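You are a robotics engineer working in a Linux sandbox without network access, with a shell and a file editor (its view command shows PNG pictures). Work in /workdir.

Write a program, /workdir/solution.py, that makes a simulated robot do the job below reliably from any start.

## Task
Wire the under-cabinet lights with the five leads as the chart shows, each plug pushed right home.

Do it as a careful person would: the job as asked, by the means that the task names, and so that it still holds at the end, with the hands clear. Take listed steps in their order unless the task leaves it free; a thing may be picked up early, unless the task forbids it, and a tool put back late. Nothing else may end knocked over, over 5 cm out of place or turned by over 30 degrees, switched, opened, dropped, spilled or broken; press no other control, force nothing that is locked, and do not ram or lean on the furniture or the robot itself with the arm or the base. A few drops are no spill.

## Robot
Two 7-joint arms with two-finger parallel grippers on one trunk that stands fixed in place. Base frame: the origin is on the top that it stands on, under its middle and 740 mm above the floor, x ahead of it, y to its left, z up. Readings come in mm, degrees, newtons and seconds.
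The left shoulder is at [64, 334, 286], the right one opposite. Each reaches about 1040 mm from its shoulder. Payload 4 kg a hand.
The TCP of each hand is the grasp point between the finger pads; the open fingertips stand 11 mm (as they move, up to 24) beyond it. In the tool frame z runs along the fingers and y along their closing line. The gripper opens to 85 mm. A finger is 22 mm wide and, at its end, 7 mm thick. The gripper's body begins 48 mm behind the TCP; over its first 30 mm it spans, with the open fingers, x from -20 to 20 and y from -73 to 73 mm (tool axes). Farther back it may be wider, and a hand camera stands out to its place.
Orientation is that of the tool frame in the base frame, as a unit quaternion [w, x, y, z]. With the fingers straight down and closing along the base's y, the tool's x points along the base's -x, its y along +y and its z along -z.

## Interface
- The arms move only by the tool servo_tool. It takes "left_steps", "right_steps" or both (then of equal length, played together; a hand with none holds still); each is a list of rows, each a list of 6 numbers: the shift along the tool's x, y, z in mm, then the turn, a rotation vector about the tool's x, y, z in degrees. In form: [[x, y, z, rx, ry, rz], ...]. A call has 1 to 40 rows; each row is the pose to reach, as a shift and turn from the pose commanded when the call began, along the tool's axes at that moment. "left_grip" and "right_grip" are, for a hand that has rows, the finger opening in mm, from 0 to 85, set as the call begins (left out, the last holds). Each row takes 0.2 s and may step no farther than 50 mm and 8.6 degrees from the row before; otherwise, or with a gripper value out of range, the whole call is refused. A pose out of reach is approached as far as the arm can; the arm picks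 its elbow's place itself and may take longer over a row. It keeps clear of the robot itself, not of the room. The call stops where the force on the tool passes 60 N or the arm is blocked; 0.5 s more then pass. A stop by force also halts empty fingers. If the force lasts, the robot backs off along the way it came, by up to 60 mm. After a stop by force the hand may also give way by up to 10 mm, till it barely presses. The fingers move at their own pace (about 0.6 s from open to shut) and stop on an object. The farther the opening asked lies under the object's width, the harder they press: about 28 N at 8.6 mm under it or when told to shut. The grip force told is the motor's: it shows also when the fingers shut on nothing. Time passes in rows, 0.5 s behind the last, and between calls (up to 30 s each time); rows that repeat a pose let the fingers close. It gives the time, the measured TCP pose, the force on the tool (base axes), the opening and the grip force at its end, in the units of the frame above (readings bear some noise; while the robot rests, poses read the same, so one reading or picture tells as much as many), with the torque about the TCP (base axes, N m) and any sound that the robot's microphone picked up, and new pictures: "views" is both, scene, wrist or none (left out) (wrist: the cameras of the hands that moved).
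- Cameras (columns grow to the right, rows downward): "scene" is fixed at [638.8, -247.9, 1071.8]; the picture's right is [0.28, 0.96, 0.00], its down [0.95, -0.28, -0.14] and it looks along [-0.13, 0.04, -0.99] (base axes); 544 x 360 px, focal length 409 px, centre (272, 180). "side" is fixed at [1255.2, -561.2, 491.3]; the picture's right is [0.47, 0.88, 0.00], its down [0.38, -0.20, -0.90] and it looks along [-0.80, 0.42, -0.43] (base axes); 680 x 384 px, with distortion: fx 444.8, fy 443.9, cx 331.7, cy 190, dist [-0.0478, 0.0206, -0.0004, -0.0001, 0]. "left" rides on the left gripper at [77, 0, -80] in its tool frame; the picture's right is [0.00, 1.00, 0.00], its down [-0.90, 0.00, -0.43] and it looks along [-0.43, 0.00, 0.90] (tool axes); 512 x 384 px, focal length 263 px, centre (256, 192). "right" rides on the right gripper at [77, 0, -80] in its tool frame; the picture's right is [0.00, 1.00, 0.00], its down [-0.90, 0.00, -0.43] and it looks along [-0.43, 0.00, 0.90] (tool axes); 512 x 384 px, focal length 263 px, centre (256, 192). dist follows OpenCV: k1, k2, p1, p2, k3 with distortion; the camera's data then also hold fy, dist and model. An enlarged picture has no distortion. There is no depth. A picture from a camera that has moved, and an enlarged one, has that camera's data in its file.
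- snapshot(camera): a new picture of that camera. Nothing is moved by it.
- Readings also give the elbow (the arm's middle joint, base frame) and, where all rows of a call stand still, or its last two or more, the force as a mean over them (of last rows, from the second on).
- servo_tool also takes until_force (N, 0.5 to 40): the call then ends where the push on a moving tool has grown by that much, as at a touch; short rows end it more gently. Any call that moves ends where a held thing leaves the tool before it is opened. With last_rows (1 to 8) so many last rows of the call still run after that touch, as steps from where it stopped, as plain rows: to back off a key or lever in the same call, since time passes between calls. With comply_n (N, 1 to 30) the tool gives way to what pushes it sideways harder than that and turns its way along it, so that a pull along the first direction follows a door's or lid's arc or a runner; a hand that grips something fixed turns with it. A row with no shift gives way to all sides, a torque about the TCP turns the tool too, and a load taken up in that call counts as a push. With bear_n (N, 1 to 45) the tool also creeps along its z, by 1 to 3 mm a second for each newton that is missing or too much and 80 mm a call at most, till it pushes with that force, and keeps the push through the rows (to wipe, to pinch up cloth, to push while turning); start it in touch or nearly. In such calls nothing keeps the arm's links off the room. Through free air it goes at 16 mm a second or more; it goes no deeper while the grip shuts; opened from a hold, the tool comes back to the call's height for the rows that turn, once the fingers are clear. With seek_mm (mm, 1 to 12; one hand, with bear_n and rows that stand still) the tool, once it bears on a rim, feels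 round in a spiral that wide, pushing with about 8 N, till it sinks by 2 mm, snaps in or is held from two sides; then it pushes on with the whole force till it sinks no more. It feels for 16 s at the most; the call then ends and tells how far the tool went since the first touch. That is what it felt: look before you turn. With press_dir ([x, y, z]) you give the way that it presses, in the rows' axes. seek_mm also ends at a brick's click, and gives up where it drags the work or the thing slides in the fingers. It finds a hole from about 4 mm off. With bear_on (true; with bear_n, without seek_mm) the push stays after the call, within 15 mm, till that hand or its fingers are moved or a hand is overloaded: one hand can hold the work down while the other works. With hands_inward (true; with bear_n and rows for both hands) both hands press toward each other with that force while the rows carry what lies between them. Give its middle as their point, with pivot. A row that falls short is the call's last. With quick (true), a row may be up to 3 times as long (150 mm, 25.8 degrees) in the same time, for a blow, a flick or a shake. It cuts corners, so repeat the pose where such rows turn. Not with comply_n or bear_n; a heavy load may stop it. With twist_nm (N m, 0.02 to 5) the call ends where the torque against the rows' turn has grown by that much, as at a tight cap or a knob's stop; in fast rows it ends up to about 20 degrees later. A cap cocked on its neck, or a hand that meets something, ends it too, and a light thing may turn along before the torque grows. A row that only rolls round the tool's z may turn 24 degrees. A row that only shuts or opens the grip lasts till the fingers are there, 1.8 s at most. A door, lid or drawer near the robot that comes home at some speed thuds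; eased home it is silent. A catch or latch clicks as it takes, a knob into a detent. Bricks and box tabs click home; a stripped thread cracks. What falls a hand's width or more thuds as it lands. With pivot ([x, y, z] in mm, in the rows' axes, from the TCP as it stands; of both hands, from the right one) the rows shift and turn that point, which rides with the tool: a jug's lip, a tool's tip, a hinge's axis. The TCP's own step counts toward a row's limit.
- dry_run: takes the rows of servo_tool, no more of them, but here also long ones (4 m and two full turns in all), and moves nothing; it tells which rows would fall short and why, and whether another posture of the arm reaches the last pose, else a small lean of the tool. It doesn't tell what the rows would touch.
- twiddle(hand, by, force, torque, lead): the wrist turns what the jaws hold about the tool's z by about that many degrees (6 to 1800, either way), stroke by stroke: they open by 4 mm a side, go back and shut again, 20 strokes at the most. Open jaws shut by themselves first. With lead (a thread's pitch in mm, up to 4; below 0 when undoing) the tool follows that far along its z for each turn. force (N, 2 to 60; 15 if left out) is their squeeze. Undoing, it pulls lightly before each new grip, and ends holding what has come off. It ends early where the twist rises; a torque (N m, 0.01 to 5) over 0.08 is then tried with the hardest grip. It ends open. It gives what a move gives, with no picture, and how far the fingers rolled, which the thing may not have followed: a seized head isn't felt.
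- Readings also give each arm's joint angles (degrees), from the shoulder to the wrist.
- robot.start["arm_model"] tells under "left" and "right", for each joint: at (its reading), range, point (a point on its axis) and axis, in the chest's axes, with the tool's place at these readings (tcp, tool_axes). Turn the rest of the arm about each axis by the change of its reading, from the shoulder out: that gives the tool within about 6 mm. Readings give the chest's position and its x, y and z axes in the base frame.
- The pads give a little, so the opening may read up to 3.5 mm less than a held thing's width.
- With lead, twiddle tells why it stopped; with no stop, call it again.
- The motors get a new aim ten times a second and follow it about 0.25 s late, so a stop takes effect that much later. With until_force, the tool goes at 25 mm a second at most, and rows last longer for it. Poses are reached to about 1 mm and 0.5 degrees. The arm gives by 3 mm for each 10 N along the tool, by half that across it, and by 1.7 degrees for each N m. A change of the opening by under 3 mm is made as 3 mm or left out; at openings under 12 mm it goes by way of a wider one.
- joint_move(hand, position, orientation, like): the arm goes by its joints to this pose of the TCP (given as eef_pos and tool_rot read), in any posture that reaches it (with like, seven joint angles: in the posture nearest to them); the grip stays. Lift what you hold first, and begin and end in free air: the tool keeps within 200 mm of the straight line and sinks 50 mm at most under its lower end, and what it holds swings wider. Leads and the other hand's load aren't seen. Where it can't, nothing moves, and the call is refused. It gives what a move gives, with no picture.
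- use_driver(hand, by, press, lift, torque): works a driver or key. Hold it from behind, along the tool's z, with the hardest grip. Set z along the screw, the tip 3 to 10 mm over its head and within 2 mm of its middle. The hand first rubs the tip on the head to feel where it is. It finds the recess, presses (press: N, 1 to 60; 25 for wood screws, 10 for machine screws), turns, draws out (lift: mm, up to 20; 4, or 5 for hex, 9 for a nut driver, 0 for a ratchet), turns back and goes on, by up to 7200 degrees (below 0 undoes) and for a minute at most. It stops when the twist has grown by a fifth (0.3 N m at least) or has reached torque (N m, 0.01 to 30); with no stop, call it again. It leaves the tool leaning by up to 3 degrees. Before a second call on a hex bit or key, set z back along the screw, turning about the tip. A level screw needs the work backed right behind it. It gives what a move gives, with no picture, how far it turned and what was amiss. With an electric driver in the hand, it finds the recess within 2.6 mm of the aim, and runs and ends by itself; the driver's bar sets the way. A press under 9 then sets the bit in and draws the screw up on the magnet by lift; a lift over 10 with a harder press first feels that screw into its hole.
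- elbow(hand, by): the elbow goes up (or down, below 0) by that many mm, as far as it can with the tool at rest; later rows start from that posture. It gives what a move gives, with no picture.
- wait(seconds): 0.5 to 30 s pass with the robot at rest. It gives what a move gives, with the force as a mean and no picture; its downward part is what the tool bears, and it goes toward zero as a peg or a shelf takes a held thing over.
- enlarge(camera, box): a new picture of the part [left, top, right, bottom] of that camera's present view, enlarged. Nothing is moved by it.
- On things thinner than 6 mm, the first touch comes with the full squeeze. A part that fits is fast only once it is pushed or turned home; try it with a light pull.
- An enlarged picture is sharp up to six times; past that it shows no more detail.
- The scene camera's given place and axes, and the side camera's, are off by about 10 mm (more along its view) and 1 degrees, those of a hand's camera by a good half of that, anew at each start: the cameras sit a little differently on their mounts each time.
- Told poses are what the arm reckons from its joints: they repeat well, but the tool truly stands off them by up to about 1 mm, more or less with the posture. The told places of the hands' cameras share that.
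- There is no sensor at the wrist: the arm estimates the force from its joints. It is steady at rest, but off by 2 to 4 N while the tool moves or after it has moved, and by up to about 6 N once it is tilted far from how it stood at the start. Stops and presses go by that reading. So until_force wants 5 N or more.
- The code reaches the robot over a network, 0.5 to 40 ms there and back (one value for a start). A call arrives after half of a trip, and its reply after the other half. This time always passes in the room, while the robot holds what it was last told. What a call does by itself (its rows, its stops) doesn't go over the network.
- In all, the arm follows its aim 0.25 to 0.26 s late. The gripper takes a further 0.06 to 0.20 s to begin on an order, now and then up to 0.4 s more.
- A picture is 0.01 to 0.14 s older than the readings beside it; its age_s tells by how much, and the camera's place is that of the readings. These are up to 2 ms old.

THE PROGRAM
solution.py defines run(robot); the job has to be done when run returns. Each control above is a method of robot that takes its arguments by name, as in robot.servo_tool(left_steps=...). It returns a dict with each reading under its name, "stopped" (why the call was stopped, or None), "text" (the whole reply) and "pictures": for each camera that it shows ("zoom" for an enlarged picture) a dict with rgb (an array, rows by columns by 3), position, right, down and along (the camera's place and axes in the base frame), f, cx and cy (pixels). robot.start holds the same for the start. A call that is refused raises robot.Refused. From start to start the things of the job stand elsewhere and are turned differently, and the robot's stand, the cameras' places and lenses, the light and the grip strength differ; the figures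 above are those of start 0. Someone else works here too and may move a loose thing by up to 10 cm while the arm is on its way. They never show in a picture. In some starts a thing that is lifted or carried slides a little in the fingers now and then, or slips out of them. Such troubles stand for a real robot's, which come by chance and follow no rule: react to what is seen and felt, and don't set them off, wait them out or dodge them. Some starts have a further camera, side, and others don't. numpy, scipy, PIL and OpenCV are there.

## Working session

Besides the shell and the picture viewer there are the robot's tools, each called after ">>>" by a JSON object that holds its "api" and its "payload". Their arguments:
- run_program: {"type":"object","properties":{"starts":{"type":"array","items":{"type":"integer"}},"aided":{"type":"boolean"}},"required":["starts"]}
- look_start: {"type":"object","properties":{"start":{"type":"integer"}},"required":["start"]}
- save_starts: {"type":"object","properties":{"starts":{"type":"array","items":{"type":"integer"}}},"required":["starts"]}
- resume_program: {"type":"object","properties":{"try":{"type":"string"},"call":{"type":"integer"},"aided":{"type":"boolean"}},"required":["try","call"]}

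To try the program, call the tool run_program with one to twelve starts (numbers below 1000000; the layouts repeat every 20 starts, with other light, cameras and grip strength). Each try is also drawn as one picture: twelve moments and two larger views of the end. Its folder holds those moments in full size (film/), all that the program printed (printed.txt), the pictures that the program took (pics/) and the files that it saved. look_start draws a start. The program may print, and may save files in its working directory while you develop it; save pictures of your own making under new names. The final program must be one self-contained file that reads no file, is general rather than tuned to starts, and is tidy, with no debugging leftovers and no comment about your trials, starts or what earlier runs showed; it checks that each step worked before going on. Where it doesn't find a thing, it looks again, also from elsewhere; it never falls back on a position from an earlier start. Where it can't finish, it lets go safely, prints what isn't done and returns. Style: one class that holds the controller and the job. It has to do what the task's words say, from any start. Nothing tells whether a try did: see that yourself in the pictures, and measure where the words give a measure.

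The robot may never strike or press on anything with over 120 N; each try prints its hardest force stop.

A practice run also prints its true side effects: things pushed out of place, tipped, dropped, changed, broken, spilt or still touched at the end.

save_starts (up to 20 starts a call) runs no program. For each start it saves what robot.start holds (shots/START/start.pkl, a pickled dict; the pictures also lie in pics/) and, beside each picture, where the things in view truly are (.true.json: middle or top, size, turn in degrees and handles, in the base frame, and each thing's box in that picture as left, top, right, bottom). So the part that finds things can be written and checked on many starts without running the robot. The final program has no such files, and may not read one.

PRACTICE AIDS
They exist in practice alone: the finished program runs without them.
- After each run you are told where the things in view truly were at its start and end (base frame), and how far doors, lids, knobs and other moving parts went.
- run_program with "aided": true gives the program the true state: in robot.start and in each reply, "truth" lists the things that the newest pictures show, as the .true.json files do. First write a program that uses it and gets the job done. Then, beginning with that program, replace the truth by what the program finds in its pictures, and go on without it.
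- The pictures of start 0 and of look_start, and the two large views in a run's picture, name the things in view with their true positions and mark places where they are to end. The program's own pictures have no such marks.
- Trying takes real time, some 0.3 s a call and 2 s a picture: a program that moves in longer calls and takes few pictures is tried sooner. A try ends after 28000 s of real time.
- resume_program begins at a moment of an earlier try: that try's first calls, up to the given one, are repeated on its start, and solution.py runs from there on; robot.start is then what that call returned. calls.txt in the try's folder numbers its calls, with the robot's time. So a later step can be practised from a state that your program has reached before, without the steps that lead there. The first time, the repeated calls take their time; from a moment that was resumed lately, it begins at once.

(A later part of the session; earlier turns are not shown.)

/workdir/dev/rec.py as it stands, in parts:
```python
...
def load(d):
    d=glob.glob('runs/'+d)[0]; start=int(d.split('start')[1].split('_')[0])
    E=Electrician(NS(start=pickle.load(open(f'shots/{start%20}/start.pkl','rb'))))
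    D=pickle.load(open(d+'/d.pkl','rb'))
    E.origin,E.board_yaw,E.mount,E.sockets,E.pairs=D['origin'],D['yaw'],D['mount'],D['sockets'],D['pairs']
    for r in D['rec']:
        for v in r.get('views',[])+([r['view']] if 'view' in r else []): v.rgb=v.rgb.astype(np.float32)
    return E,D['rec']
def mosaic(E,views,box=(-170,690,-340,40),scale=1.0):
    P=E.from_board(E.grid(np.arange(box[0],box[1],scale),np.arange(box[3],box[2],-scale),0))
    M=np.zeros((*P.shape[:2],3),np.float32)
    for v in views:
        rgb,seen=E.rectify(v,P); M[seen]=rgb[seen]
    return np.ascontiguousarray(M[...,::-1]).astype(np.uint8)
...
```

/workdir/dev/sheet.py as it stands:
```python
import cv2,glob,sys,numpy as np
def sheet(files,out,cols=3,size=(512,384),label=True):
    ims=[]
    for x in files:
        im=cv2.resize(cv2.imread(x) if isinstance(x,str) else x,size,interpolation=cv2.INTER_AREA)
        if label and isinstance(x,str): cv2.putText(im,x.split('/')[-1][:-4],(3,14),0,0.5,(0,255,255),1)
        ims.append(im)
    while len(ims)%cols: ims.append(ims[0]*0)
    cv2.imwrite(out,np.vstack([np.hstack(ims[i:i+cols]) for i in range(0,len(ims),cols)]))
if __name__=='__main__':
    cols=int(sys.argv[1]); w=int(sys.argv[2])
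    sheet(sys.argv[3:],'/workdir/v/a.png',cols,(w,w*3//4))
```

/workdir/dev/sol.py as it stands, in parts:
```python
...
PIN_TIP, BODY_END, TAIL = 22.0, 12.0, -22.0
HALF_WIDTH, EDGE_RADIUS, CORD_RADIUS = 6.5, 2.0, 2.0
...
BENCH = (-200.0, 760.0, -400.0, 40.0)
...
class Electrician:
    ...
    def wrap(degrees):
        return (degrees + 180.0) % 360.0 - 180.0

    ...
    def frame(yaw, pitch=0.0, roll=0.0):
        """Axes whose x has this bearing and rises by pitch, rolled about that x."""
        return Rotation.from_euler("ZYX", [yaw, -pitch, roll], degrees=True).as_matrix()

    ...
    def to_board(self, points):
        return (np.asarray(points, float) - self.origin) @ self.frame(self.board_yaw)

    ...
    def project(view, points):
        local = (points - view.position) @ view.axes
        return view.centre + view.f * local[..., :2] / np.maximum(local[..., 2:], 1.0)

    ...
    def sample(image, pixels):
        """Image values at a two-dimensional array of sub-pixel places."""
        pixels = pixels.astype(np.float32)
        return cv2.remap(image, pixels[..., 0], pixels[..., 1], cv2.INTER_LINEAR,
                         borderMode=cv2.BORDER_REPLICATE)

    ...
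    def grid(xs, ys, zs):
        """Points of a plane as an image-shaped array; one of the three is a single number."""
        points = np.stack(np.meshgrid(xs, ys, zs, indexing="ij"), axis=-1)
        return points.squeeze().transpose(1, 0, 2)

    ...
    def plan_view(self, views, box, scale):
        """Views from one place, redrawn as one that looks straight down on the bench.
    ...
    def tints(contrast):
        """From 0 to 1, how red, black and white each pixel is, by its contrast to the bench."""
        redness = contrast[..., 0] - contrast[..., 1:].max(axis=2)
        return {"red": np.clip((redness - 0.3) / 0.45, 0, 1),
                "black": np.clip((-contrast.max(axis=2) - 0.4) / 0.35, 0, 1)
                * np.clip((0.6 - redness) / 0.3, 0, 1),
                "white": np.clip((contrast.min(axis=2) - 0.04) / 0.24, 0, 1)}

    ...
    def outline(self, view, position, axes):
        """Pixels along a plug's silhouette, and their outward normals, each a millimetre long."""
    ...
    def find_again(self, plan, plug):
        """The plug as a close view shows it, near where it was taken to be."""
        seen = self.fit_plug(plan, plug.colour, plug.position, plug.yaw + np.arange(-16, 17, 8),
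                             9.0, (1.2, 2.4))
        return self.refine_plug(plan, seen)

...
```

```bash
cd /workdir && cat dev/t_hov.py dev/rec.py; grep -E "^(SURVEY|HOVER|SEAT|GAP|SETBACK|PICK)" runs/020_start53/log.txt | cut -c1-170; echo; grep -E "^(SURVEY|HOVER|SEAT|GAP|SETBACK|PICK)" runs/020_start54/log.txt | cut -c1-170
```

```text
from rec import *
from multiprocessing import Pool
def one(a):
    E,R=load(a); rows=[]
    for r in R:
        if r['kind'] not in('hover','seat') or r['truth'] is None: continue
        c,P,y=r['plug']; u,v,_=E.to_board(r['guess'][0]); plan=E.plan_view([r['view']],(u-70,u+70,v-70,v+70),.33)
        p=E.find_again(plan,NS(colour=c,position=r['guess'][0],yaw=r['guess'][1])); t=r['truth']
        rows.append((a[4:],r['n'],r['kind'],c,round(p.score,2),round(float(np.linalg.norm((p.position-t['centre'])[:2])),1),round(t['centre'][2]),t['tilt']))
    return rows
if __name__=='__main__':
    rows=sum(Pool(2).map(one,[d[5:] for d in sorted(glob.glob(sys.argv[1])) if d!='runs/012_start45']),[])
    for k in('hover','seat'):
        for c in CORD_LENGTH: print(k,c,np.percentile([r[4] for r in rows if r[2]==k and r[3]==c and r[5]<3],[0,5,50]).round(2))
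    for r in rows:
        if r[4]<.62 or r[5]>3: print(*r)
import sys,pickle,glob,numpy as np,cv2
sys.path.insert(0,'dev')
from sol import *
from sheet import sheet
from types import SimpleNamespace as NS
def load(d):
    d=glob.glob('runs/'+d)[0]; start=int(d.split('start')[1].split('_')[0])
    E=Electrician(NS(start=pickle.load(open(f'shots/{start%20}/start.pkl','rb'))))
    D=pickle.load(open(d+'/d.pkl','rb'))
    E.origin,E.board_yaw,E.mount,E.sockets,E.pairs=D['origin'],D['yaw'],D['mount'],D['sockets'],D['pairs']
    for r in D['rec']:
        for v in r.get('views',[])+([r['view']] if 'view' in r else []): v.rgb=v.rgb.astype(np.float32)
    return E,D['rec']
def mosaic(E,views,box=(-170,690,-340,40),scale=1.0):
    P=E.from_board(E.grid(np.arange(box[0],box[1],scale),np.arange(box[3],box[2],-scale),0))
    M=np.zeros((*P.shape[:2],3),np.float32)
    for v in views:
        rgb,seen=E.rectify(v,P); M[seen]=rgb[seen]
    return np.ascontiguousarray(M[...,::-1]).astype(np.uint8)
def bgr(v): return np.ascontiguousarray(v.rgb[...,::-1]).astype(np.uint8)
def at(run,n):
    """Electrician in the state right after the survey that began at or before call n"""
    E,R=load(run); D=pickle.load(open(glob.glob('runs/'+run)[0]+'/d.pkl','rb')); k=max(x for x in D['states'] if x<=n)
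    E.__dict__.update(D['states'][k]); E.robot=NS(start=D['start']); it=iter([r for r in R if r['kind']=='survey' and r['n']>k])
    E.survey_views=lambda *a:next(it)['views']; E.survey(); return E
SURVEY 33 looks 1 pairs ok True margin 296 min score 0.53 err 1
PICK right white [332, -78] flip False most 30
HOVER 36 right white [332, -78] 32 score 0.94 err [-0.6 -0.1 -0.5] 0 tilt 90 clutter 0 0
SEAT 63 right white [296, -13] 0 score 0.89 err [-1.6 -0.  -0.1] 0 tilt 90 clutter 0 0
GAP 6 1.0
SURVEY 71 looks 1 pairs ok True margin 330 min score 0.54 err 1
PICK right white [373, -46] flip False most 30
HOVER 74 right white [373, -47] -4 score 0.97 err [-0.2 -0.  -0.5] 0 tilt 90 clutter 0 0
SEAT 102 right white [365, -13] 0 score 0.87 err [-1.7 -0.5 -0. ] 0 tilt 90 clutter 0 0
GAP 7 1.0
SURVEY 110 looks 1 pairs ok True margin 393 min score 0.53 err 1
PICK right white [176, -72] flip False most 30
HOVER 113 right white [176, -72] -29 score 0.93 err [ 0.1 -0.5 -0.5] 0 tilt 90 clutter 0 0
SEAT 142 right white [425, -13] -1 score 0.89 err [-1.7 -0.2 -0.1] -1 tilt 90 clutter 0 0
GAP 8 1.2
SURVEY 182 looks 5 pairs ok True margin 334 min score 0.0 err 3
PICK right black [248, -99] flip False most 42
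HOVER 185 right black [249, -98] -10 score 0.51 err [ 0.4 -1.1 -1.5] -1 tilt 84 clutter 18 57
SETBACK 185 something lies too close to the black plug
SURVEY 225 looks 5 pairs ok True margin 334 min score 0.0 err 3
PICK right black [262, -107] flip False most 42
HOVER 228 right black [264, -105] 11 score 0.43 err [-0.3 -0.2 -0.5] 1 tilt 90 clutter 22 83
SETBACK 228 the black plug is no longer where it was
SURVEY 268 looks 5 pairs ok True margin 334 min score 0.3 err 8
PICK right white [149, -62] flip False most 30
HOVER 271 right white [149, -62] 61 score 0.86 err [-0.5  0.2 -0.5] 0 tilt 90 clutter 0 0
SEAT 298 right white [206, -13] 0 score 0.88 err [-1.7 -0.1 -0. ] 0 tilt 90 clutter 0 0
GAP 4 1.2
SURVEY 338 looks 5 pairs ok True margin 9999 min score 0.0 err 3
PICK right red [-8, -110] flip False most 30
HOVER 341 right red [-8, -110] -16 score 0.98 err [ 0.  -0.  -0.5] 0 tilt 90 clutter 0 0
SEAT 366 right red [65, -12] 1 score 0.96 err [-0.5 -0.1  0.1] 1 tilt 90 clutter 0 0
GAP 1 -0.2
SURVEY 398 looks 4 pairs ok True margin 9999 min score 0.0 err 22
PICK left red [-39, -101] flip False most 30
HOVER 402 left red [-50, -88] 48 score 0.55 err [-5.2 -0.9 -0.5] 1 tilt 90 clutter 0 0
HOVER 404 left red [-54, -84] 48 score 0.96 err [ 1.  -1.  -0.5] 1 tilt 90 clutter 0 0
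SEAT 431 right red [0, -12] 0 score 0.97 err [-0.6 -0.   0.1] 0 tilt 90 clutter 0 0
GAP 0 -0.0
SURVEY 463 looks 4 pairs ok True margin 9999 min score 0.51 err 3
PICK right white [557, -87] flip False most 30
HOVER 466 right white [556, -87] -21 score 0.64 err [-0.   0.5 -0.5] 0 tilt 90 clutter 0 0
SEAT 494 right white [251, -13] 0 score 0.83 err [-1.9 -0.6 -0.1] 0 tilt 90 clutter 0 0
GAP 5 1.4
SURVEY 502 looks 1 pairs ok True margin 9999 min score 0.35 err 13
PICK right black [279, -95] flip False most 42
HOVER 506 right black [277, -101] -147 score 0.42 err [ 1.5  2.9 -0.5] -150 tilt 90 clutter 53 87
SETBACK 506 the black plug is no longer where it was
SURVEY 523 looks 2 pairs ok True margin 9999 min score 0.37 err 12
PICK right white [487, -105] flip True most 30
HOVER 526 right white [488, -105] -72 score 0.85 err [-0.2 -0.4 -0.5] -1 tilt 90 clutter 0 0
SEAT 557 right white [485, -13] 1 score 0.75 err [-1.7 -0.  -0.1] 1 tilt 90 clutter 0 0
GAP 9 1.1
SURVEY 565 looks 1 pairs ok True margin 9999 min score 0.45 err 3
SURVEY 581 looks 1 pairs ok True margin 9999 min score 0.68 err 1
PICK right black [224, -129] flip False most 30
HOVER 584 right black [224, -129] -3 score 0.84 err [ 0.3 -0.6 -0.5] 0 tilt 90 clutter 0 0
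SEAT 610 right black [109, -12] 0 score 0.90 err [-0.5 -0.2  0. ] 0 tilt 90 clutter 0 0
GAP 2 -0.2
SURVEY 618 looks 1 pairs ok True margin 9999 min score 0.64 err 1
PICK right black [269, -115] flip False most 30
HOVER 621 right black [269, -115] -5 score 0.65 err [-0.4  0.1 -0.5] -1 tilt 90 clutter 25 47
SETBACK 621 something lies too close to the black plug
SURVEY 629 looks 1 pairs ok True margin 9999 min score 0.63 err 1
SURVEY 644 looks 1 pairs ok True margin 9999 min score 0.73 err 1
PICK right black [236, -190] flip True most 30
HOVER 647 right black [236, -190] -74 score 0.60 err [ 0.7  0.3 -0.5] 0 tilt 90 clutter 0 0
SEAT 674 right red [0, -12] 0 score 0.97 err [-0.4 -0.   0.1] 0 tilt 90 clutter 0 0
GAP 0 -0.2
SEAT 676 right red [65, -12] 0 score 0.96 err [-0.7  0.1  0.1] 0 tilt 90 clutter 0 0
GAP 1 -0.0
SEAT 678 right black [109, -12] 0 score 0.89 err [-0.7  0.1  0. ] 0 tilt 90 clutter 0 0
GAP 2 -0.0
SEAT 680 right black [166, -12] 0 score 0.89 err [-0.8 -0.4 -0. ] 0 tilt 90 clutter 0 0
GAP 3 0.2
SEAT 682 right white [206, -13] 1 score 0.89 err [-1.6 -0.3 -0. ] 0 tilt 90 clutter 0 0
GAP 4 1.0
SEAT 684 right white [251, -13] 1 score 0.83 err [-2.  -0.4 -0.1] 0 tilt 90 clutter 0 0
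GAP 5 1.5
SEAT 686 right white [296, -13] 0 score 0.88 err [-1.9  0.1 -0.1] 0 tilt 90 clutter 0 0
GAP 6 1.3
SEAT 688 right white [365, -13] 0 score 0.89 err [-1.5 -0.  -0. ] 0 tilt 90 clutter 0 0
GAP 7 0.8
SEAT 690 right white [424, -13] -4 score 0.91 err [-0.9 -0.4 -0.1] -1 tilt 90 clutter 0 0
GAP 8 1.3
SEAT 692 right white [485, -13] 0 score 0.77 err [-1.9  0.3 -0.1] 0 tilt 90 clutter 0 0
GAP 9 1.3

SURVEY 35 looks 1 pairs ok True margin 280 min score 0.55 err 5
PICK right red [-50, -103] flip False most 30
HOVER 38 right red [-50, -105] 38 score 0.95 err [ 0.7  2.6 -0.5] 1 tilt 90 clutter 0 0
SEAT 63 right red [64, -12] 1 score 0.95 err [-0.8  2.   0.1] 1 tilt 90 clutter 0 0
GAP 1 0.3
SURVEY 71 looks 1 pairs ok True margin 281 min score 0.53 err 4
PICK left red [-88, -129] flip False most 30
HOVER 75 left red [-86, -129] 74 score 0.97 err [-0.   0.2 -0.5] 1 tilt 90 clutter 0 0
SEAT 101 right red [-1, -12] 0 score 0.96 err [-1.1  1.7  0.1] 0 tilt 90 clutter 0 0
GAP 0 0.5
SURVEY 109 looks 1 pairs ok True margin 280 min score 0.55 err 4
PICK right black [147, -147] flip False most 30
HOVER 112 right black [146, -148] -22 score 0.80 err [ 0.3  2.5 -0.5] 1 tilt 90 clutter 0 0
SEAT 137 right black [108, -12] 1 score 0.90 err [-0.6  1.9 -0.1] 0 tilt 89 clutter 0 0
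GAP 2 0.3
SURVEY 145 looks 1 pairs ok True margin 282 min score 0.54 err 4
PICK right black [194, -163] flip False most 30
HOVER 148 right black [195, -164] -40 score 0.59 err [ 0.4  0.8 -0.5] -2 tilt 90 clutter 46 67
SETBACK 148 something lies too close to the black plug
SURVEY 156 looks 1 pairs ok True margin 281 min score 0.54 err 4
PICK right white [433, -71] flip False most 30
HOVER 159 right white [433, -73] -23 score 0.90 err [-0.3  1.5 -0.5] 0 tilt 90 clutter 0 0
SEAT 187 right white [425, -14] 0 score 0.90 err [-1.5  1.2 -0.2] 0 tilt 90 clutter 0 0
GAP 8 2.3
SURVEY 195 looks 1 pairs ok True margin 315 min score 0.56 err 4
PICK right white [385, -50] flip False most 30
HOVER 198 right white [385, -52] -16 score 0.96 err [-0.2  1.8 -0.5] 0 tilt 90 clutter 0 0
SEAT 224 right white [206, -14] 1 score 0.89 err [-2.   1.7 -0. ] 0 tilt 90 clutter 0 0
GAP 4 1.8
SURVEY 232 looks 1 pairs ok True margin 349 min score 0.54 err 4
PICK right white [310, -72] flip False most 30
HOVER 235 right white [311, -73] -33 score 0.93 err [ 0.   1.6 -0.5] 1 tilt 90 clutter 0 0
SEAT 262 right white [365, -14] 1 score 0.87 err [-1.4  1.7 -0. ] 1 tilt 90 clutter 0 0
GAP 7 1.6
SURVEY 270 looks 1 pairs ok True margin 346 min score 0.56 err 4
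PICK right white [267, -39] flip False most 30
HOVER 273 right white [268, -41] 3 score 0.95 err [-0.9  1.4 -0.5] 1 tilt 90 clutter 0 0
SEAT 302 right white [295, -14] 1 score 0.87 err [-1.8  1.9 -0.3] 1 tilt 90 clutter 0 0
GAP 6 2.0
SURVEY 310 looks 1 pairs ok True margin 9999 min score 0.54 err 4
SURVEY 325 looks 1 pairs ok True margin 9999 min score 0.54 err 5
PICK left black [163, -156] flip False most 30
HOVER 329 left black [157, -155] -83 score 0.43 err [-7.   4.1 -0.5] 5 tilt 90 clutter 0 0
SETBACK 329 the black plug is no longer where it was
SURVEY 338 looks 1 pairs ok True margin 9999 min score 0.53 err 4
SURVEY 353 looks 1 pairs ok True margin 9999 min score 0.55 err 4
PICK left black [134, -157] flip False most 30
HOVER 357 left black [129, -155] -88 score 0.46 err [-7.8  3.9 -0.5] 6 tilt 90 clutter 0 0
SEAT 382 right black [165, -12] 0 score 0.89 err [-0.5  1.9  0. ] 0 tilt 90 clutter 0 0
GAP 3 0.1
SURVEY 390 looks 1 pairs ok True margin 9999 min score 0.54 err 4
PICK right white [502, -149] flip False most 30
HOVER 393 right white [503, -152] 32 score 0.93 err [ 0.7  1.6 -0.5] 1 tilt 90 clutter 0 0
SEAT 419 right white [251, -13] 0 score 0.88 err [-1.3  1.5 -0.2] 0 tilt 90 clutter 0 0
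GAP 5 1.3
SURVEY 427 looks 1 pairs ok True margin 9999 min score 0.65 err 4
PICK right white [492, -112] flip True most 30
HOVER 430 right white [493, -116] -76 score 0.78 err [-0.8 -0.9 -0.5] 0 tilt 90 clutter 0 0
SEAT 458 right red [0, -12] 0 score 0.96 err [-1.1  0.7  0.1] 0 tilt 90 clutter 0 0
GAP 0 0.5
SEAT 460 right red [64, -12] 0 score 0.96 err [-0.5  2.   0.1] 0 tilt 90 clutter 0 0
GAP 1 -0.0
SEAT 462 right black [109, -12] 0 score 0.89 err [-0.3  1.6 -0.1] 0 tilt 90 clutter 0 0
GAP 2 -0.0
SEAT 464 right black [165, -12] 0 score 0.89 err [-0.3  2.1  0. ] 0 tilt 90 clutter 0 0
GAP 3 -0.0
SEAT 466 right white [206, -13] 2 score 0.87 err [-1.5  1.6 -0. ] 1 tilt 90 clutter 0 0
GAP 4 1.3
SEAT 468 right white [251, -14] 1 score 0.85 err [-1.4  1.5 -0.2] 1 tilt 90 clutter 0 0
GAP 5 1.5
SEAT 470 right white [296, -14] 0 score 0.89 err [-1.3  1.3 -0.3] 0 tilt 90 clutter 0 0
GAP 6 1.5
SEAT 472 right white [365, -14] 0 score 0.88 err [-2.   1.4 -0. ] 0 tilt 90 clutter 0 0
GAP 7 2.1
SEAT 474 right white [424, -14] -1 score 0.89 err [-1.7  1.7 -0.2] 0 tilt 90 clutter 0 0
GAP 8 2.5
SEAT 476 right white [485, -15] 0 score 0.76 err [-1.8  1.4 -0. ] 0 tilt 90 clutter 0 0
GAP 9 2.8
SEAT 496 right white [485, -15] 0 score 0.74 err [-1.8  1.1 -0. ] 0 tilt 90 clutter 0 0
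GAP 9 2.8
SEAT 498 right white [485, -15] 0 score 0.75 err [-1.8  1.5 -0. ] 0 tilt 90 clutter 0 0
GAP 9 2.8
SEAT 519 right white [485, -15] 1 score 0.73 err [-2.1  1.7 -0. ] 1 tilt 91 clutter 0 0
GAP 9 3.1
SEAT 521 right white [485, -14] 0 score 0.75 err [-1.5  1.5 -0. ] 0 tilt 91 clutter 0 0
GAP 9 2.5
```

```bash
cd /workdir && cat dev/sheet.py && cat > dev/t_blk.py <<'EOF'
from rec import *
ims=[]
for a in sys.argv[1:]:
    run,ns=a.split(':'); ns=[int(x) for x in ns.split(',')]
    E,R=load(run)
    for r in R:
        if r['kind'] in('hover','seat') and r['n'] in ns:
            c,P,y=r['plug']; u,v,_=E.to_board(r['guess'][0]); box=(u-50,u+50,v-50,v+50); plan=E.plan_view([r['view']],box,.33)
            M=mosaic(E,[r['view']],box,.33)
            p=E.find_again(plan,NS(colour=c,position=r['guess'][0],yaw=r['guess'][1])); t=r['truth']
            T=cv2.cvtColor((plan.tint[c]*255).astype(np.uint8),cv2.COLOR_GRAY2BGR)
            for pos,yaw,col in((p.position,p.yaw,(0,0,255)),(np.array(t['centre']),t['yaw']+90,(0,200,0))):
                for x in E.outline(plan,pos,E.frame(yaw))[0]: cv2.circle(T,tuple(int(round(q)) for q in x),1,col,-1)
            cv2.putText(M,f"{run[-2:]}:{r['n']} {p.score:.2f}",(4,14),0,.5,(0,255,255),1)
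            ims.append(np.vstack([M,T]))
h=min(i.shape[0] for i in ims); w=min(i.shape[1] for i in ims)
ims=[i[:h,:w] for i in ims]
while len(ims)%4: ims.append(ims[0]*0)
cv2.imwrite('v/a.png',np.vstack([np.hstack(ims[i:i+4]) for i in range(0,len(ims),4)]))
EOF
python3 dev/t_blk.py 020_start53:185,228,506,647 020_start54:112,148,329,357
```

```text
import cv2,glob,sys,numpy as np
def sheet(files,out,cols=3,size=(512,384),label=True):
    ims=[]
    for x in files:
        im=cv2.resize(cv2.imread(x) if isinstance(x,str) else x,size,interpolation=cv2.INTER_AREA)
        if label and isinstance(x,str): cv2.putText(im,x.split('/')[-1][:-4],(3,14),0,0.5,(0,255,255),1)
        ims.append(im)
    while len(ims)%cols: ims.append(ims[0]*0)
    cv2.imwrite(out,np.vstack([np.hstack(ims[i:i+cols]) for i in range(0,len(ims),cols)]))
if __name__=='__main__':
    cols=int(sys.argv[1]); w=int(sys.argv[2])
    sheet(sys.argv[3:],'/workdir/v/a.png',cols,(w,w*3//4))
```

View /workdir/v/a.png

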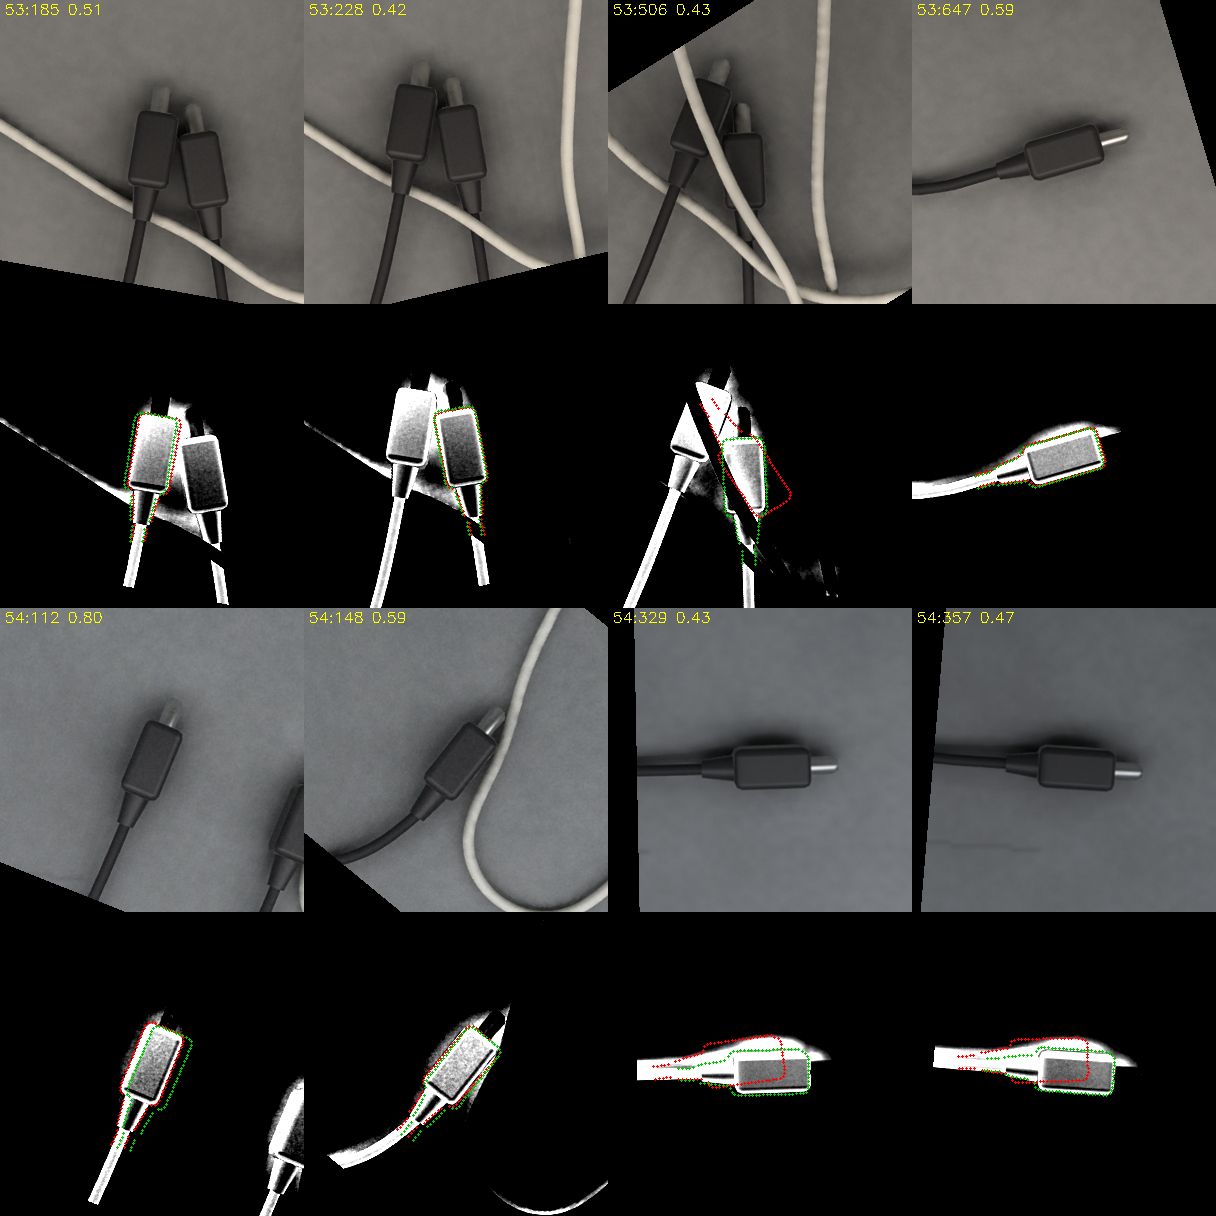

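```bash
cd /workdir && ls -d runs/01[0-9]_* runs/020_* | tr '\n' ' '; du -sh runs; df -h /workdir | tail -1; free -g | head -2; cat > dev/mkset.py <<'EOF'
from rec import *
import os
from multiprocessing import Pool
def one(a):
    try: E,R=load(a)
    except Exception as e: return []
    out=[]; ns=0
    for r in R:
        try:
            if r['kind']=='survey' and r.get('truth'):
                T=[t for t in r['truth'] if 'plug' in t['name']]
                E.seated=r['seated']
                if len(T)==10 and any('black' in t['name'] and t['centre'][2]<20 for t in T) and ns<14:
                    ns+=1
                    if ns%2==0: continue
                    p=E.plan_view(r['views'],BENCH,1.0); p.contrast=p.contrast.astype(np.float16); p.tint=None
                    out.append(dict(kind='survey',run=a,n=r['n'],plan=p,T=T,seated=r['seated'],E=(E.origin,E.board_yaw,E.sockets)))
            elif r['kind'] in('hover','seat') and r['truth'] is not None and r['plug'][0]=='black':
                u,v,_=E.to_board(r['guess'][0]); p=E.plan_view([r['view']],(u-70,u+70,v-70,v+70),.33); p.contrast=p.contrast.astype(np.float16); p.tint=None
                out.append(dict(kind=r['kind'],run=a,n=r['n'],plan=p,T=r['truth'],guess=r['guess'],E=(E.origin,E.board_yaw,E.sockets)))
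        except Exception as e: print(a,e)
    pickle.dump(out,open(f'set/{a}.pkl','wb')); return [o['kind'] for o in out]
if __name__=='__main__':
    os.makedirs('set',exist_ok=True)
    r=sum(Pool(2).map(one,[d[5:] for p in sys.argv[1:] for d in sorted(glob.glob(p))]),[]); print(collections.Counter(r))
EOF
python3 -c "
import pickle;D=pickle.load(open('runs/020_start54/d.pkl','rb'));print([ (t['name']) for t in D['rec'][0]['truth']])"
```

```text
runs/010_start29 runs/011_start24 runs/011_start29 runs/012_start40 runs/012_start41 runs/012_start42 runs/012_start43 runs/012_start45 runs/012_start47 runs/013_start42 runs/014_start41 runs/014_start42 runs/014_start43 runs/014_start45 runs/014_start57 runs/014_start59 runs/015_start45 runs/016_start45 runs/017_start41 runs/017_start42 runs/017_start45 runs/017_start48 runs/017_start57 runs/017_start59 runs/018_start44 runs/018_start46 runs/018_start48 runs/018_start49 runs/018_start50 runs/018_start51 runs/019_start51 runs/020_start52 runs/020_start53 runs/020_start54 runs/020_start55 runs/020_start56 runs/020_start58 runs/020_start60 runs/020_start63 runs/020_start67 5.4G	runs
/dev/vda        252G  6.8G   75G   9% /
               total        used        free      shared  buff/cache   available
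Mem:               3           0           3           0           0           3
['red lead', 'red plug', 'red plug', 'black lead', 'black plug', 'black plug', 'white lead', 'white plug', 'white plug', 'white lead', 'white plug', 'white plug', 'white lead', 'white plug', 'white plug', 'wiring chart']
```

```bash
cd /workdir && time python3 dev/mkset.py 'runs/012*' 'runs/014*' 'runs/017*' 'runs/018*' 'runs/020*' 2>&1 | tail -8; du -sh set
```

```text
012_start43 'guess'
012_start43 'guess'
012_start43 'guess'
012_start43 'guess'
012_start43 'guess'
012_start47 'guess'
012_start47 'guess'
Counter({'survey': 86, 'seat': 75, 'hover': 61})
465M	set
real	0m20.194s
user	0m31.777s
sys	0m6.089s
```

```bash
cd /workdir && cat > dev/t_set.py <<'EOF'
from rec import *
from multiprocessing import Pool
ST=pickle.load(open('shots/0/start.pkl','rb'))
class V(Electrician):
    P=None
    def prep(s,plan):
        plan.contrast=plan.contrast.astype(np.float32); plan.tint=s.tints(plan.contrast); plan.edge=dict(plan.tint); plan.fill=dict(plan.tint)
        P=s.P
        if P:
            c=plan.contrast; redness=c[...,0]-c[...,1:].max(2)
            dark=np.clip(-c.max(2),0,1.2)*np.clip((.6-redness)/.3,0,1)
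            soft=cv2.GaussianBlur(dark,(0,0),P['sig']/plan.scale)*P['k']
            plan.edge['black']=(dark-soft)/P['w']; plan.fill['black']=np.clip((dark-P['f0'])/P['fw'],0,1)
    def outline_match(s,tint,points,normals,depths,shifts):
        spots=points+shifts[:,None]
        return np.mean([np.clip(s.sample(tint,spots-d*normals)-s.sample(tint,spots+d*normals),-1,1) for d in depths],axis=(0,2))
    def fit_plug(s,plan,colour,*a,**k):
        t=plan.tint; plan.tint=plan.edge
        try: return super().fit_plug(plan,colour,*a,**k)
        finally: plan.tint=t
    def refine_plug(s,plan,plug):
        plug=super().refine_plug(plan,plug)
        if s.P and plug.colour=='black':
            top=s.grid(np.arange(-10,11),np.arange(-4,5),HALF_WIDTH)@s.frame(plug.yaw).T
            plug.score*=float(s.sample(plan.fill['black'],s.project(plan,plug.position+top)).mean())
        return plug
    def loose_plugs(s,plan,*a):
        t=plan.tint; plan.tint=plan.fill
        try: return super().loose_plugs(plan,*a)
        finally: plan.tint=t
def one(a):
    f,P=a; rows=[]
    for o in pickle.load(open(f,'rb')):
        E=V(NS(start=ST)); E.P=P; E.origin,E.board_yaw,E.sockets=o['E']; plan=o['plan']; E.prep(plan)
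        if o['kind']=='survey':
            E.seated=o['seated']; T=[t for t in o['T'] if 'black' in t['name'] and t['centre'][2]<25]
            F=E.loose_plugs(plan,'black',6,0.05)
            def hit(p,t): return np.linalg.norm((p.position-t['centre'])[:2])<7 and abs(E.wrap(p.yaw-t['yaw']-90))<20
            for t in T: rows.append(('true',o['run'],o['n'],max([p.score for p in F if hit(p,t)],default=0),0))
            rows.append(('false',o['run'],o['n'],max([p.score for p in F if not any(hit(p,t) for t in T)],default=0),0))
        else:
            p=E.find_again(plan,NS(colour='black',position=o['guess'][0],yaw=o['guess'][1])); t=o['T']
            e=E.frame(p.yaw).T@(p.position-t['centre'])
            rows.append((o['kind'],o['run'],o['n'],p.score,float(np.hypot(*e[:2])),e[0],abs(E.wrap(p.yaw-t['yaw']-90))))
    return rows
def report(P,show=False):
    rows=sum(Pool(2).map(one,[(f,P) for f in sorted(glob.glob('set/*.pkl'))]),[])
    g=lambda k,i:np.array([r[i] for r in rows if r[0]==k])
    print(P); print('  true',np.percentile(g('true',3),[0,2,5,10,25,50]).round(2),'n0',(g('true',3)==0).sum(),'false',np.percentile(g('false',3),[50,90,95,100]).round(2))
    for k in('hover','seat'): print('  ',k,'score',np.percentile(g(k,3),[0,5,10,50]).round(2),'err',np.percentile(g(k,4),[50,90,95,100]).round(1),'>3:',(g(k,4)>3).sum(),'along',g(k,5).mean().round(2),'yaw',np.percentile(g(k,6),[50,90,100]).round(1))
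    if show:
        for r in rows:
            if (r[0]=='true' and r[3]<show) or (r[0]=='false' and r[3]>show*.8) or (r[0] in('hover','seat') and (r[4]>2.8 or r[3]<show*1.2)): print('     ',*[round(x,2) if isinstance(x,float) else x for x in r])
if __name__=='__main__':
    for p in sys.argv[1:]:
        p,_,sh=p.partition('@'); report(eval(p),float(sh or 0))
EOF
time python3 dev/t_set.py None "dict(sig=4,k=0,w=.4,f0=.2,fw=.25)" "dict(sig=4,k=1,w=.3,f0=.2,fw=.25)" "dict(sig=2.5,k=1,w=.25,f0=.2,fw=.25)"
```

```text
None
  true [0.   0.   0.55 0.68 0.74 0.77] n0 5 false [0.   0.15 0.31 0.33]
   hover score [0.42 0.46 0.49 0.77] err [0.7 1.5 2.6 8.7] >3: 3 along -0.1 yaw [  0.2   1.  149.8]
   seat score [0.78 0.85 0.86 0.89] err [0.7 1.3 1.7 2.1] >3: 0 along 0.02 yaw [0.  0.2 1. ]
{'sig': 4, 'k': 0, 'w': 0.4, 'f0': 0.2, 'fw': 0.25}
  true [0.   0.   0.   0.77 0.87 0.91] n0 9 false [0.21 0.44 0.45 0.52]
   hover score [0.46 0.56 0.74 0.93] err [0.7 1.4 1.6 8.6] >3: 2 along 0.09 yaw [  0.2   1.  150.5]
   seat score [0.92 0.96 0.96 0.97] err [0.5 1.4 1.9 2.1] >3: 0 along 0.11 yaw [0.  0.7 0.9]
{'sig': 4, 'k': 1, 'w': 0.3, 'f0': 0.2, 'fw': 0.25}
  true [0.   0.   0.   0.71 0.85 0.91] n0 10 false [0.18 0.29 0.33 0.53]
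   hover score [0.42 0.47 0.66 0.87] err [0.7 1.4 1.6 6.1] >3: 2 along 0.15 yaw [  0.5   1.  150.5]
   seat score [0.9  0.93 0.93 0.95] err [0.5 1.5 1.8 2. ] >3: 0 along 0.06 yaw [0.1 0.7 0.9]
{'sig': 2.5, 'k': 1, 'w': 0.25, 'f0': 0.2, 'fw': 0.25}
  true [0.   0.   0.   0.7  0.84 0.89] n0 10 false [0.18 0.27 0.29 0.55]
   hover score [0.38 0.43 0.63 0.84] err [0.7 1.4 2.5 5.3] >3: 3 along 0.09 yaw [  0.2   1.  150.5]
   seat score [0.87 0.88 0.89 0.9 ] err [0.5 1.5 1.7 2.1] >3: 0 along 0.03 yaw [0.  0.7 0.9]
real	1m29.121s
user	2m42.461s
sys	0m2.022s
```

```bash
cd /workdir && time python3 dev/t_set.py None@0.5 "dict(sig=4,k=1,w=.3,f0=.3,fw=.25)@0.5" "dict(sig=4,k=1,w=.3,f0=.25,fw=.25)@0.5"
```

```text
None
  true [0.   0.   0.55 0.68 0.74 0.77] n0 5 false [0.   0.15 0.31 0.33]
   hover score [0.42 0.46 0.49 0.77] err [0.7 1.5 2.6 8.7] >3: 3 along -0.1 yaw [  0.2   1.  149.8]
   seat score [0.78 0.85 0.86 0.89] err [0.7 1.3 1.7 2.1] >3: 0 along 0.02 yaw [0.  0.2 1. ]
      hover 014_start59 134 0.56 0.43 -0.13 0.5
      hover 017_start59 176 0.48 2.58 -1.28 5.75
      hover 018_start51 299 0.5 1.13 -0.41 0.0
      true 020_start53 158 0 0
      true 020_start53 174 0 0
      hover 020_start53 185 0.51 1.14 0.37 1.25
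      true 020_start53 193 0 0
      true 020_start53 209 0.37 0
      true 020_start53 209 0 0
      true 020_start53 225 0 0
      hover 020_start53 228 0.43 0.34 -0.29 1.0
      hover 020_start53 506 0.42 3.26 1.53 149.75
      hover 020_start53 647 0.6 0.74 0.66 0.25
      hover 020_start54 148 0.59 0.87 0.4 2.25
      hover 020_start54 329 0.43 8.16 -7.04 5.25
      hover 020_start54 357 0.46 8.68 -7.77 6.0
      hover 020_start56 73 0.49 0.23 0.23 0.5
      hover 020_start60 148 0.46 1.06 -0.85 0.25
{'sig': 4, 'k': 1, 'w': 0.3, 'f0': 0.3, 'fw': 0.25}
  true [0.   0.   0.46 0.71 0.84 0.9 ] n0 8 false [0.1  0.23 0.29 0.53]
   hover score [0.37 0.46 0.63 0.85] err [0.7 1.4 1.6 6.1] >3: 2 along 0.15 yaw [  0.5   1.  150.5]
   seat score [0.89 0.91 0.92 0.93] err [0.5 1.5 1.8 2. ] >3: 0 along 0.06 yaw [0.1 0.7 0.9]
      true 012_start43 184 0.48 0
      true 020_start53 158 0 0
      true 020_start53 174 0 0
      true 020_start53 174 0 0
      hover 020_start53 185 0.42 0.84 0.29 0.25
      true 020_start53 193 0 0
      true 020_start53 193 0 0
      false 020_start53 193 0.53 0
      true 020_start53 209 0 0
      true 020_start53 225 0 0
      true 020_start53 225 0 0
      false 020_start53 225 0.49 0
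      hover 020_start53 228 0.37 0.34 -0.29 1.0
      hover 020_start53 506 0.38 3.17 1.39 150.5
      hover 020_start54 329 0.5 1.32 1.24 1.0
      hover 020_start54 357 0.46 6.14 -5.4 6.0
{'sig': 4, 'k': 1, 'w': 0.3, 'f0': 0.25, 'fw': 0.25}
  true [0.   0.   0.   0.71 0.85 0.9 ] n0 10 false [0.14 0.27 0.32 0.53]
   hover score [0.4  0.47 0.65 0.86] err [0.7 1.4 1.6 6.1] >3: 2 along 0.15 yaw [  0.5   1.  150.5]
   seat score [0.89 0.92 0.92 0.94] err [0.5 1.5 1.8 2. ] >3: 0 along 0.06 yaw [0.1 0.7 0.9]
      true 012_start43 184 0.49 0
      true 020_start53 158 0 0
      true 020_start53 158 0 0
      true 020_start53 174 0 0
      true 020_start53 174 0 0
      hover 020_start53 185 0.43 0.84 0.29 0.25
      true 020_start53 193 0 0
      true 020_start53 193 0 0
      false 020_start53 193 0.53 0
      true 020_start53 209 0 0
      true 020_start53 209 0 0
      true 020_start53 225 0 0
      true 020_start53 225 0 0
      false 020_start53 225 0.49 0
      hover 020_start53 228 0.42 0.34 -0.29 1.0
      hover 020_start53 506 0.4 3.17 1.39 150.5
      hover 020_start54 329 0.51 1.32 1.24 1.0
      hover 020_start54 357 0.47 6.14 -5.4 6.0
real	0m40.352s
user	1m14.707s
sys	0m1.503s
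```

```bash
cd /workdir && cat > dev/t_prof.py <<'EOF'
from t_set import *
ims=[]
for f in sorted(glob.glob('set/*.pkl')):
    k=0
    for o in pickle.load(open(f,'rb')):
        if o['kind']!=sys.argv[1] or k>=(4 if f[-6:-4] in('53','54') else 1): continue
        E=V(NS(start=ST)); E.P=dict(sig=4,k=1,w=.3,f0=.3,fw=.25); E.origin,E.board_yaw,E.sockets=o['E']; plan=o['plan']; E.prep(plan)
        t=o['T'] if sys.argv[1]!='survey' else [t for t in o['T'] if 'black' in t['name'] and t['centre'][2]<25][0]; k+=1
        pts=np.array(t['centre'])+E.grid(np.arange(-36,30,.33),np.arange(-16,16,.33),2.)@E.frame(t['yaw']+90).T
        d=E.sample(-plan.contrast.max(2),E.project(plan,pts)); im=np.clip(230-d*180,0,255).astype(np.uint8); cv2.putText(im,f[-6:-4],(2,12),0,.45,0,1); ims.append(im)
while len(ims)%6: ims.append(ims[0]*0)
cv2.imwrite('v/a.png',np.vstack([np.hstack(ims[i:i+6]) for i in range(0,len(ims),6)]))
EOF
python3 dev/t_prof.py hover; cp v/a.png v/b.png; python3 dev/t_prof.py survey; python3 -c "
import cv2,numpy as np;cv2.imwrite('v/a.png',np.vstack([cv2.imread('v/b.png'),cv2.imread('v/a.png')]))"
```

```text
(no output)
```

View /workdir/v/a.png

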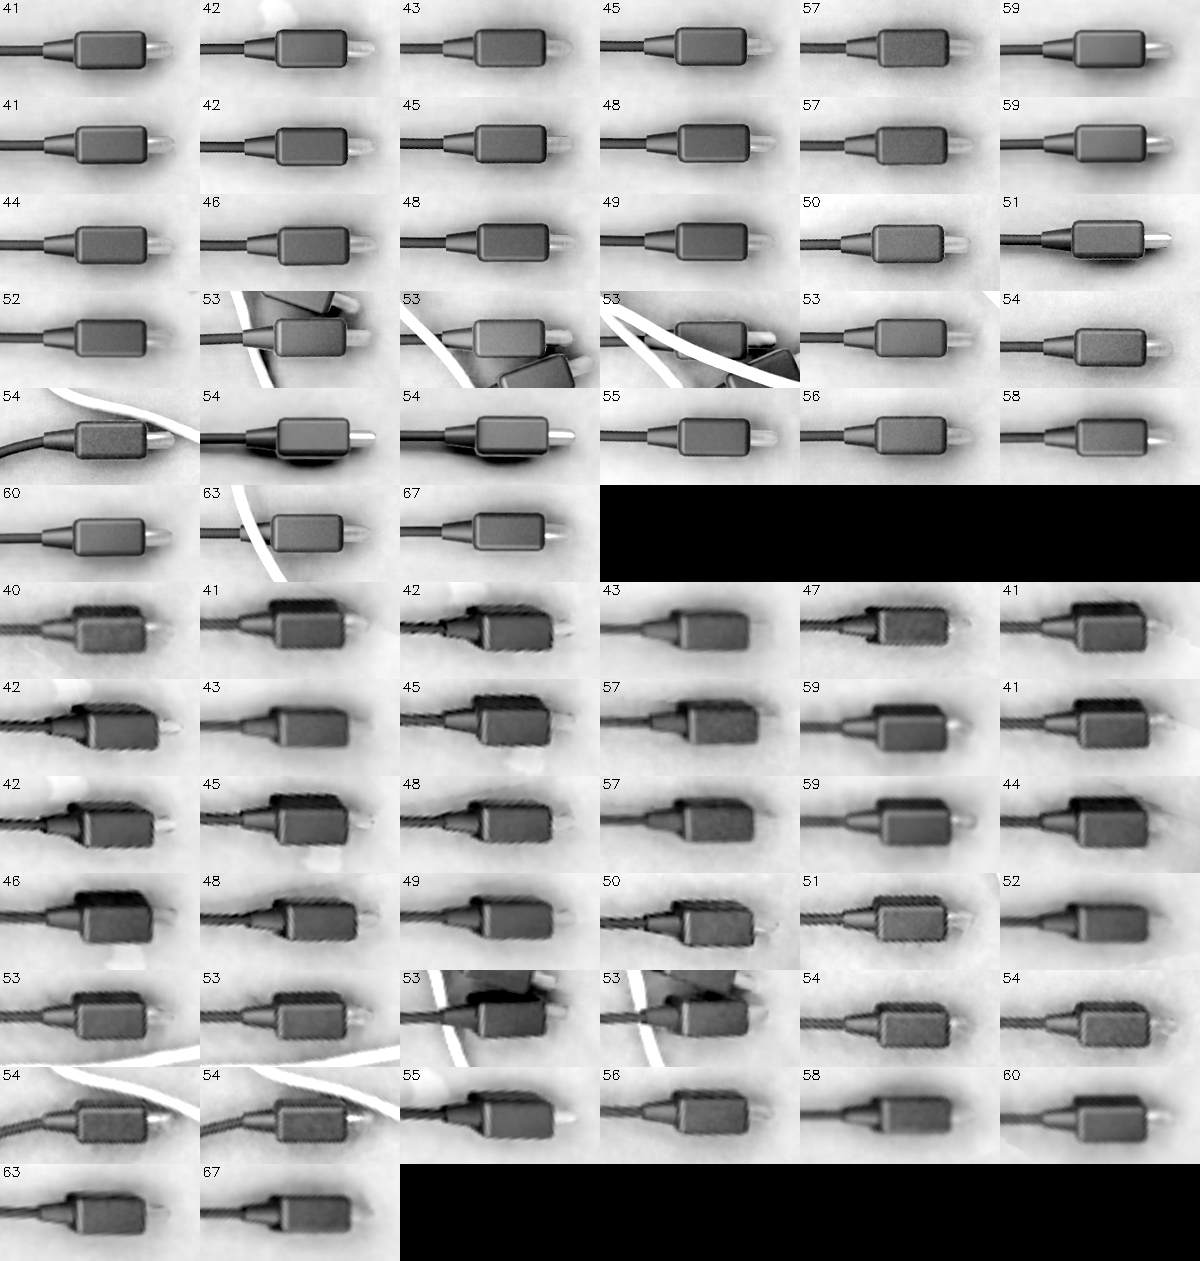

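```bash
cd /workdir && python3 - <<'EOF'
s=open('dev/t_set.py').read()
s=s.replace('''        t=plan.tint; plan.tint=plan.edge
''','''        t=plan.tint; plan.tint=plan.edge; s.col=colour
''').replace('''    def refine_plug(s,plan,plug):''','''    def outline(s,view,position,axes):
        pts,nor=super().outline(view,position,axes)
        if s.P and s.P.get('face') and s.col=='black':
            g,n,sc=s.P['face']
            a,b=BODY_END-g,HALF_WIDTH-g
            xs=np.linspace(-a+1,a-1,2*n); ys=np.linspace(-b+1,b-1,n)
            P=np.array([(x,sg*b,HALF_WIDTH) for sg in(-1,1) for x in xs]+[(sg*a,y,HALF_WIDTH) for sg in(-1,1) for y in ys])
            N=np.array([(0,-sg,0) for sg in(-1,1) for x in xs]+[(-sg,0,0) for sg in(-1,1) for y in ys])*sc
            p=s.project(view,position+P@axes.T); q=s.project(view,position+(P+N)@axes.T)
            pts,nor=np.vstack([pts,p]),np.vstack([nor,q-p])
        return pts,nor
    def refine_plug(s,plan,plug):''')
open('dev/t_set.py','w').write(s)
EOF
time python3 dev/t_set.py "dict(sig=4,k=1,w=.3,f0=.3,fw=.25,face=(1.8,8,.6))@0.4" "dict(sig=4,k=1,w=.2,f0=.3,fw=.25,face=(1.8,10,.7))@0.4" "dict(sig=4,k=0,w=.25,f0=.3,fw=.25,face=(1.8,10,.7))@0.4"
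```

```text
{'sig': 4, 'k': 1, 'w': 0.3, 'f0': 0.3, 'fw': 0.25, 'face': (1.8, 8, 0.6)}
  true [0.   0.   0.   0.53 0.59 0.63] n0 9 false [0.   0.1  0.28 0.53]
   hover score [0.27 0.54 0.69 0.81] err [0.7 1.2 1.3 3.2] >3: 1 along -0.02 yaw [  0.2   0.8 149.8]
   seat score [0.79 0.83 0.83 0.85] err [0.6 1.3 1.5 1.9] >3: 0 along -0.24 yaw [0.1 0.7 1. ]
      true 012_start43 184 0.35 0
      true 012_start43 225 0.36 0
      true 012_start43 257 0.34 0
      true 012_start43 289 0.33 0
      true 014_start42 160 0 0
      false 014_start42 160 0.53 0
      true 020_start53 158 0 0
      true 020_start53 174 0 0
      true 020_start53 174 0 0
      false 020_start53 174 0.34 0
      true 020_start53 193 0 0
      true 020_start53 193 0 0
      false 020_start53 193 0.48 0
      true 020_start53 225 0 0
      true 020_start53 225 0 0
      false 020_start53 225 0.49 0
      hover 020_start53 228 0.45 0.6 -0.59 1.0
      hover 020_start53 506 0.27 3.23 0.64 149.75
      true 020_start54 109 0 0
      false 020_start54 109 0.53 0
{'sig': 4, 'k': 1, 'w': 0.2, 'f0': 0.3, 'fw': 0.25, 'face': (1.8, 10, 0.7)}
  true [0.   0.   0.   0.57 0.67 0.71] n0 10 false [0.   0.12 0.55 0.64]
   hover score [0.26 0.61 0.75 0.87] err [0.7 1.3 1.3 3.6] >3: 1 along 0.07 yaw [  0.2   0.8 148.8]
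   seat score [0.85 0.87 0.88 0.9 ] err [0.6 1.4 1.5 2. ] >3: 0 along -0.14 yaw [0.  0.7 1. ]
      true 012_start43 184 0.37 0
      true 012_start43 225 0.39 0
      true 012_start43 257 0.37 0
      true 012_start43 289 0.36 0
      true 014_start42 160 0 0
      false 014_start42 160 0.64 0
      true 020_start53 158 0 0
      true 020_start53 174 0 0
      true 020_start53 174 0 0
      false 020_start53 174 0.43 0
      true 020_start53 193 0 0
      true 020_start53 193 0 0
      false 020_start53 193 0.58 0
      true 020_start53 225 0 0
      true 020_start53 225 0 0
      false 020_start53 225 0.61 0
      hover 020_start53 506 0.26 3.57 1.39 148.75
      true 020_start54 35 0 0
      false 020_start54 35 0.62 0
      true 020_start54 109 0 0
      false 020_start54 109 0.62 0
{'sig': 4, 'k': 0, 'w': 0.25, 'f0': 0.3, 'fw': 0.25, 'face': (1.8, 10, 0.7)}
  true [0.   0.   0.   0.51 0.59 0.65] n0 10 false [0.   0.13 0.36 0.56]
   hover score [0.27 0.63 0.75 0.82] err [0.6 1.2 1.3 3.4] >3: 1 along 0.0 yaw [  0.2   1.  151. ]
   seat score [0.73 0.76 0.77 0.81] err [0.6 1.4 1.5 2. ] >3: 0 along -0.23 yaw [0.  0.8 1. ]
      true 012_start43 184 0.35 0
      true 012_start43 225 0.39 0
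      true 012_start43 257 0.36 0
      true 012_start43 289 0 0
      true 020_start53 158 0 0
      true 020_start53 158 0 0
      false 020_start53 158 0.4 0
      true 020_start53 174 0 0
      true 020_start53 174 0 0
      false 020_start53 174 0.42 0
      true 020_start53 193 0 0
      true 020_start53 193 0 0
      false 020_start53 193 0.53 0
      true 020_start53 225 0 0
      hover 020_start53 506 0.27 3.4 0.72 151.0
      true 020_start54 35 0 0
      false 020_start54 35 0.56 0
      true 020_start54 109 0 0
      false 020_start54 109 0.56 0
real	0m42.204s
user	1m19.793s
sys	0m1.321s
```

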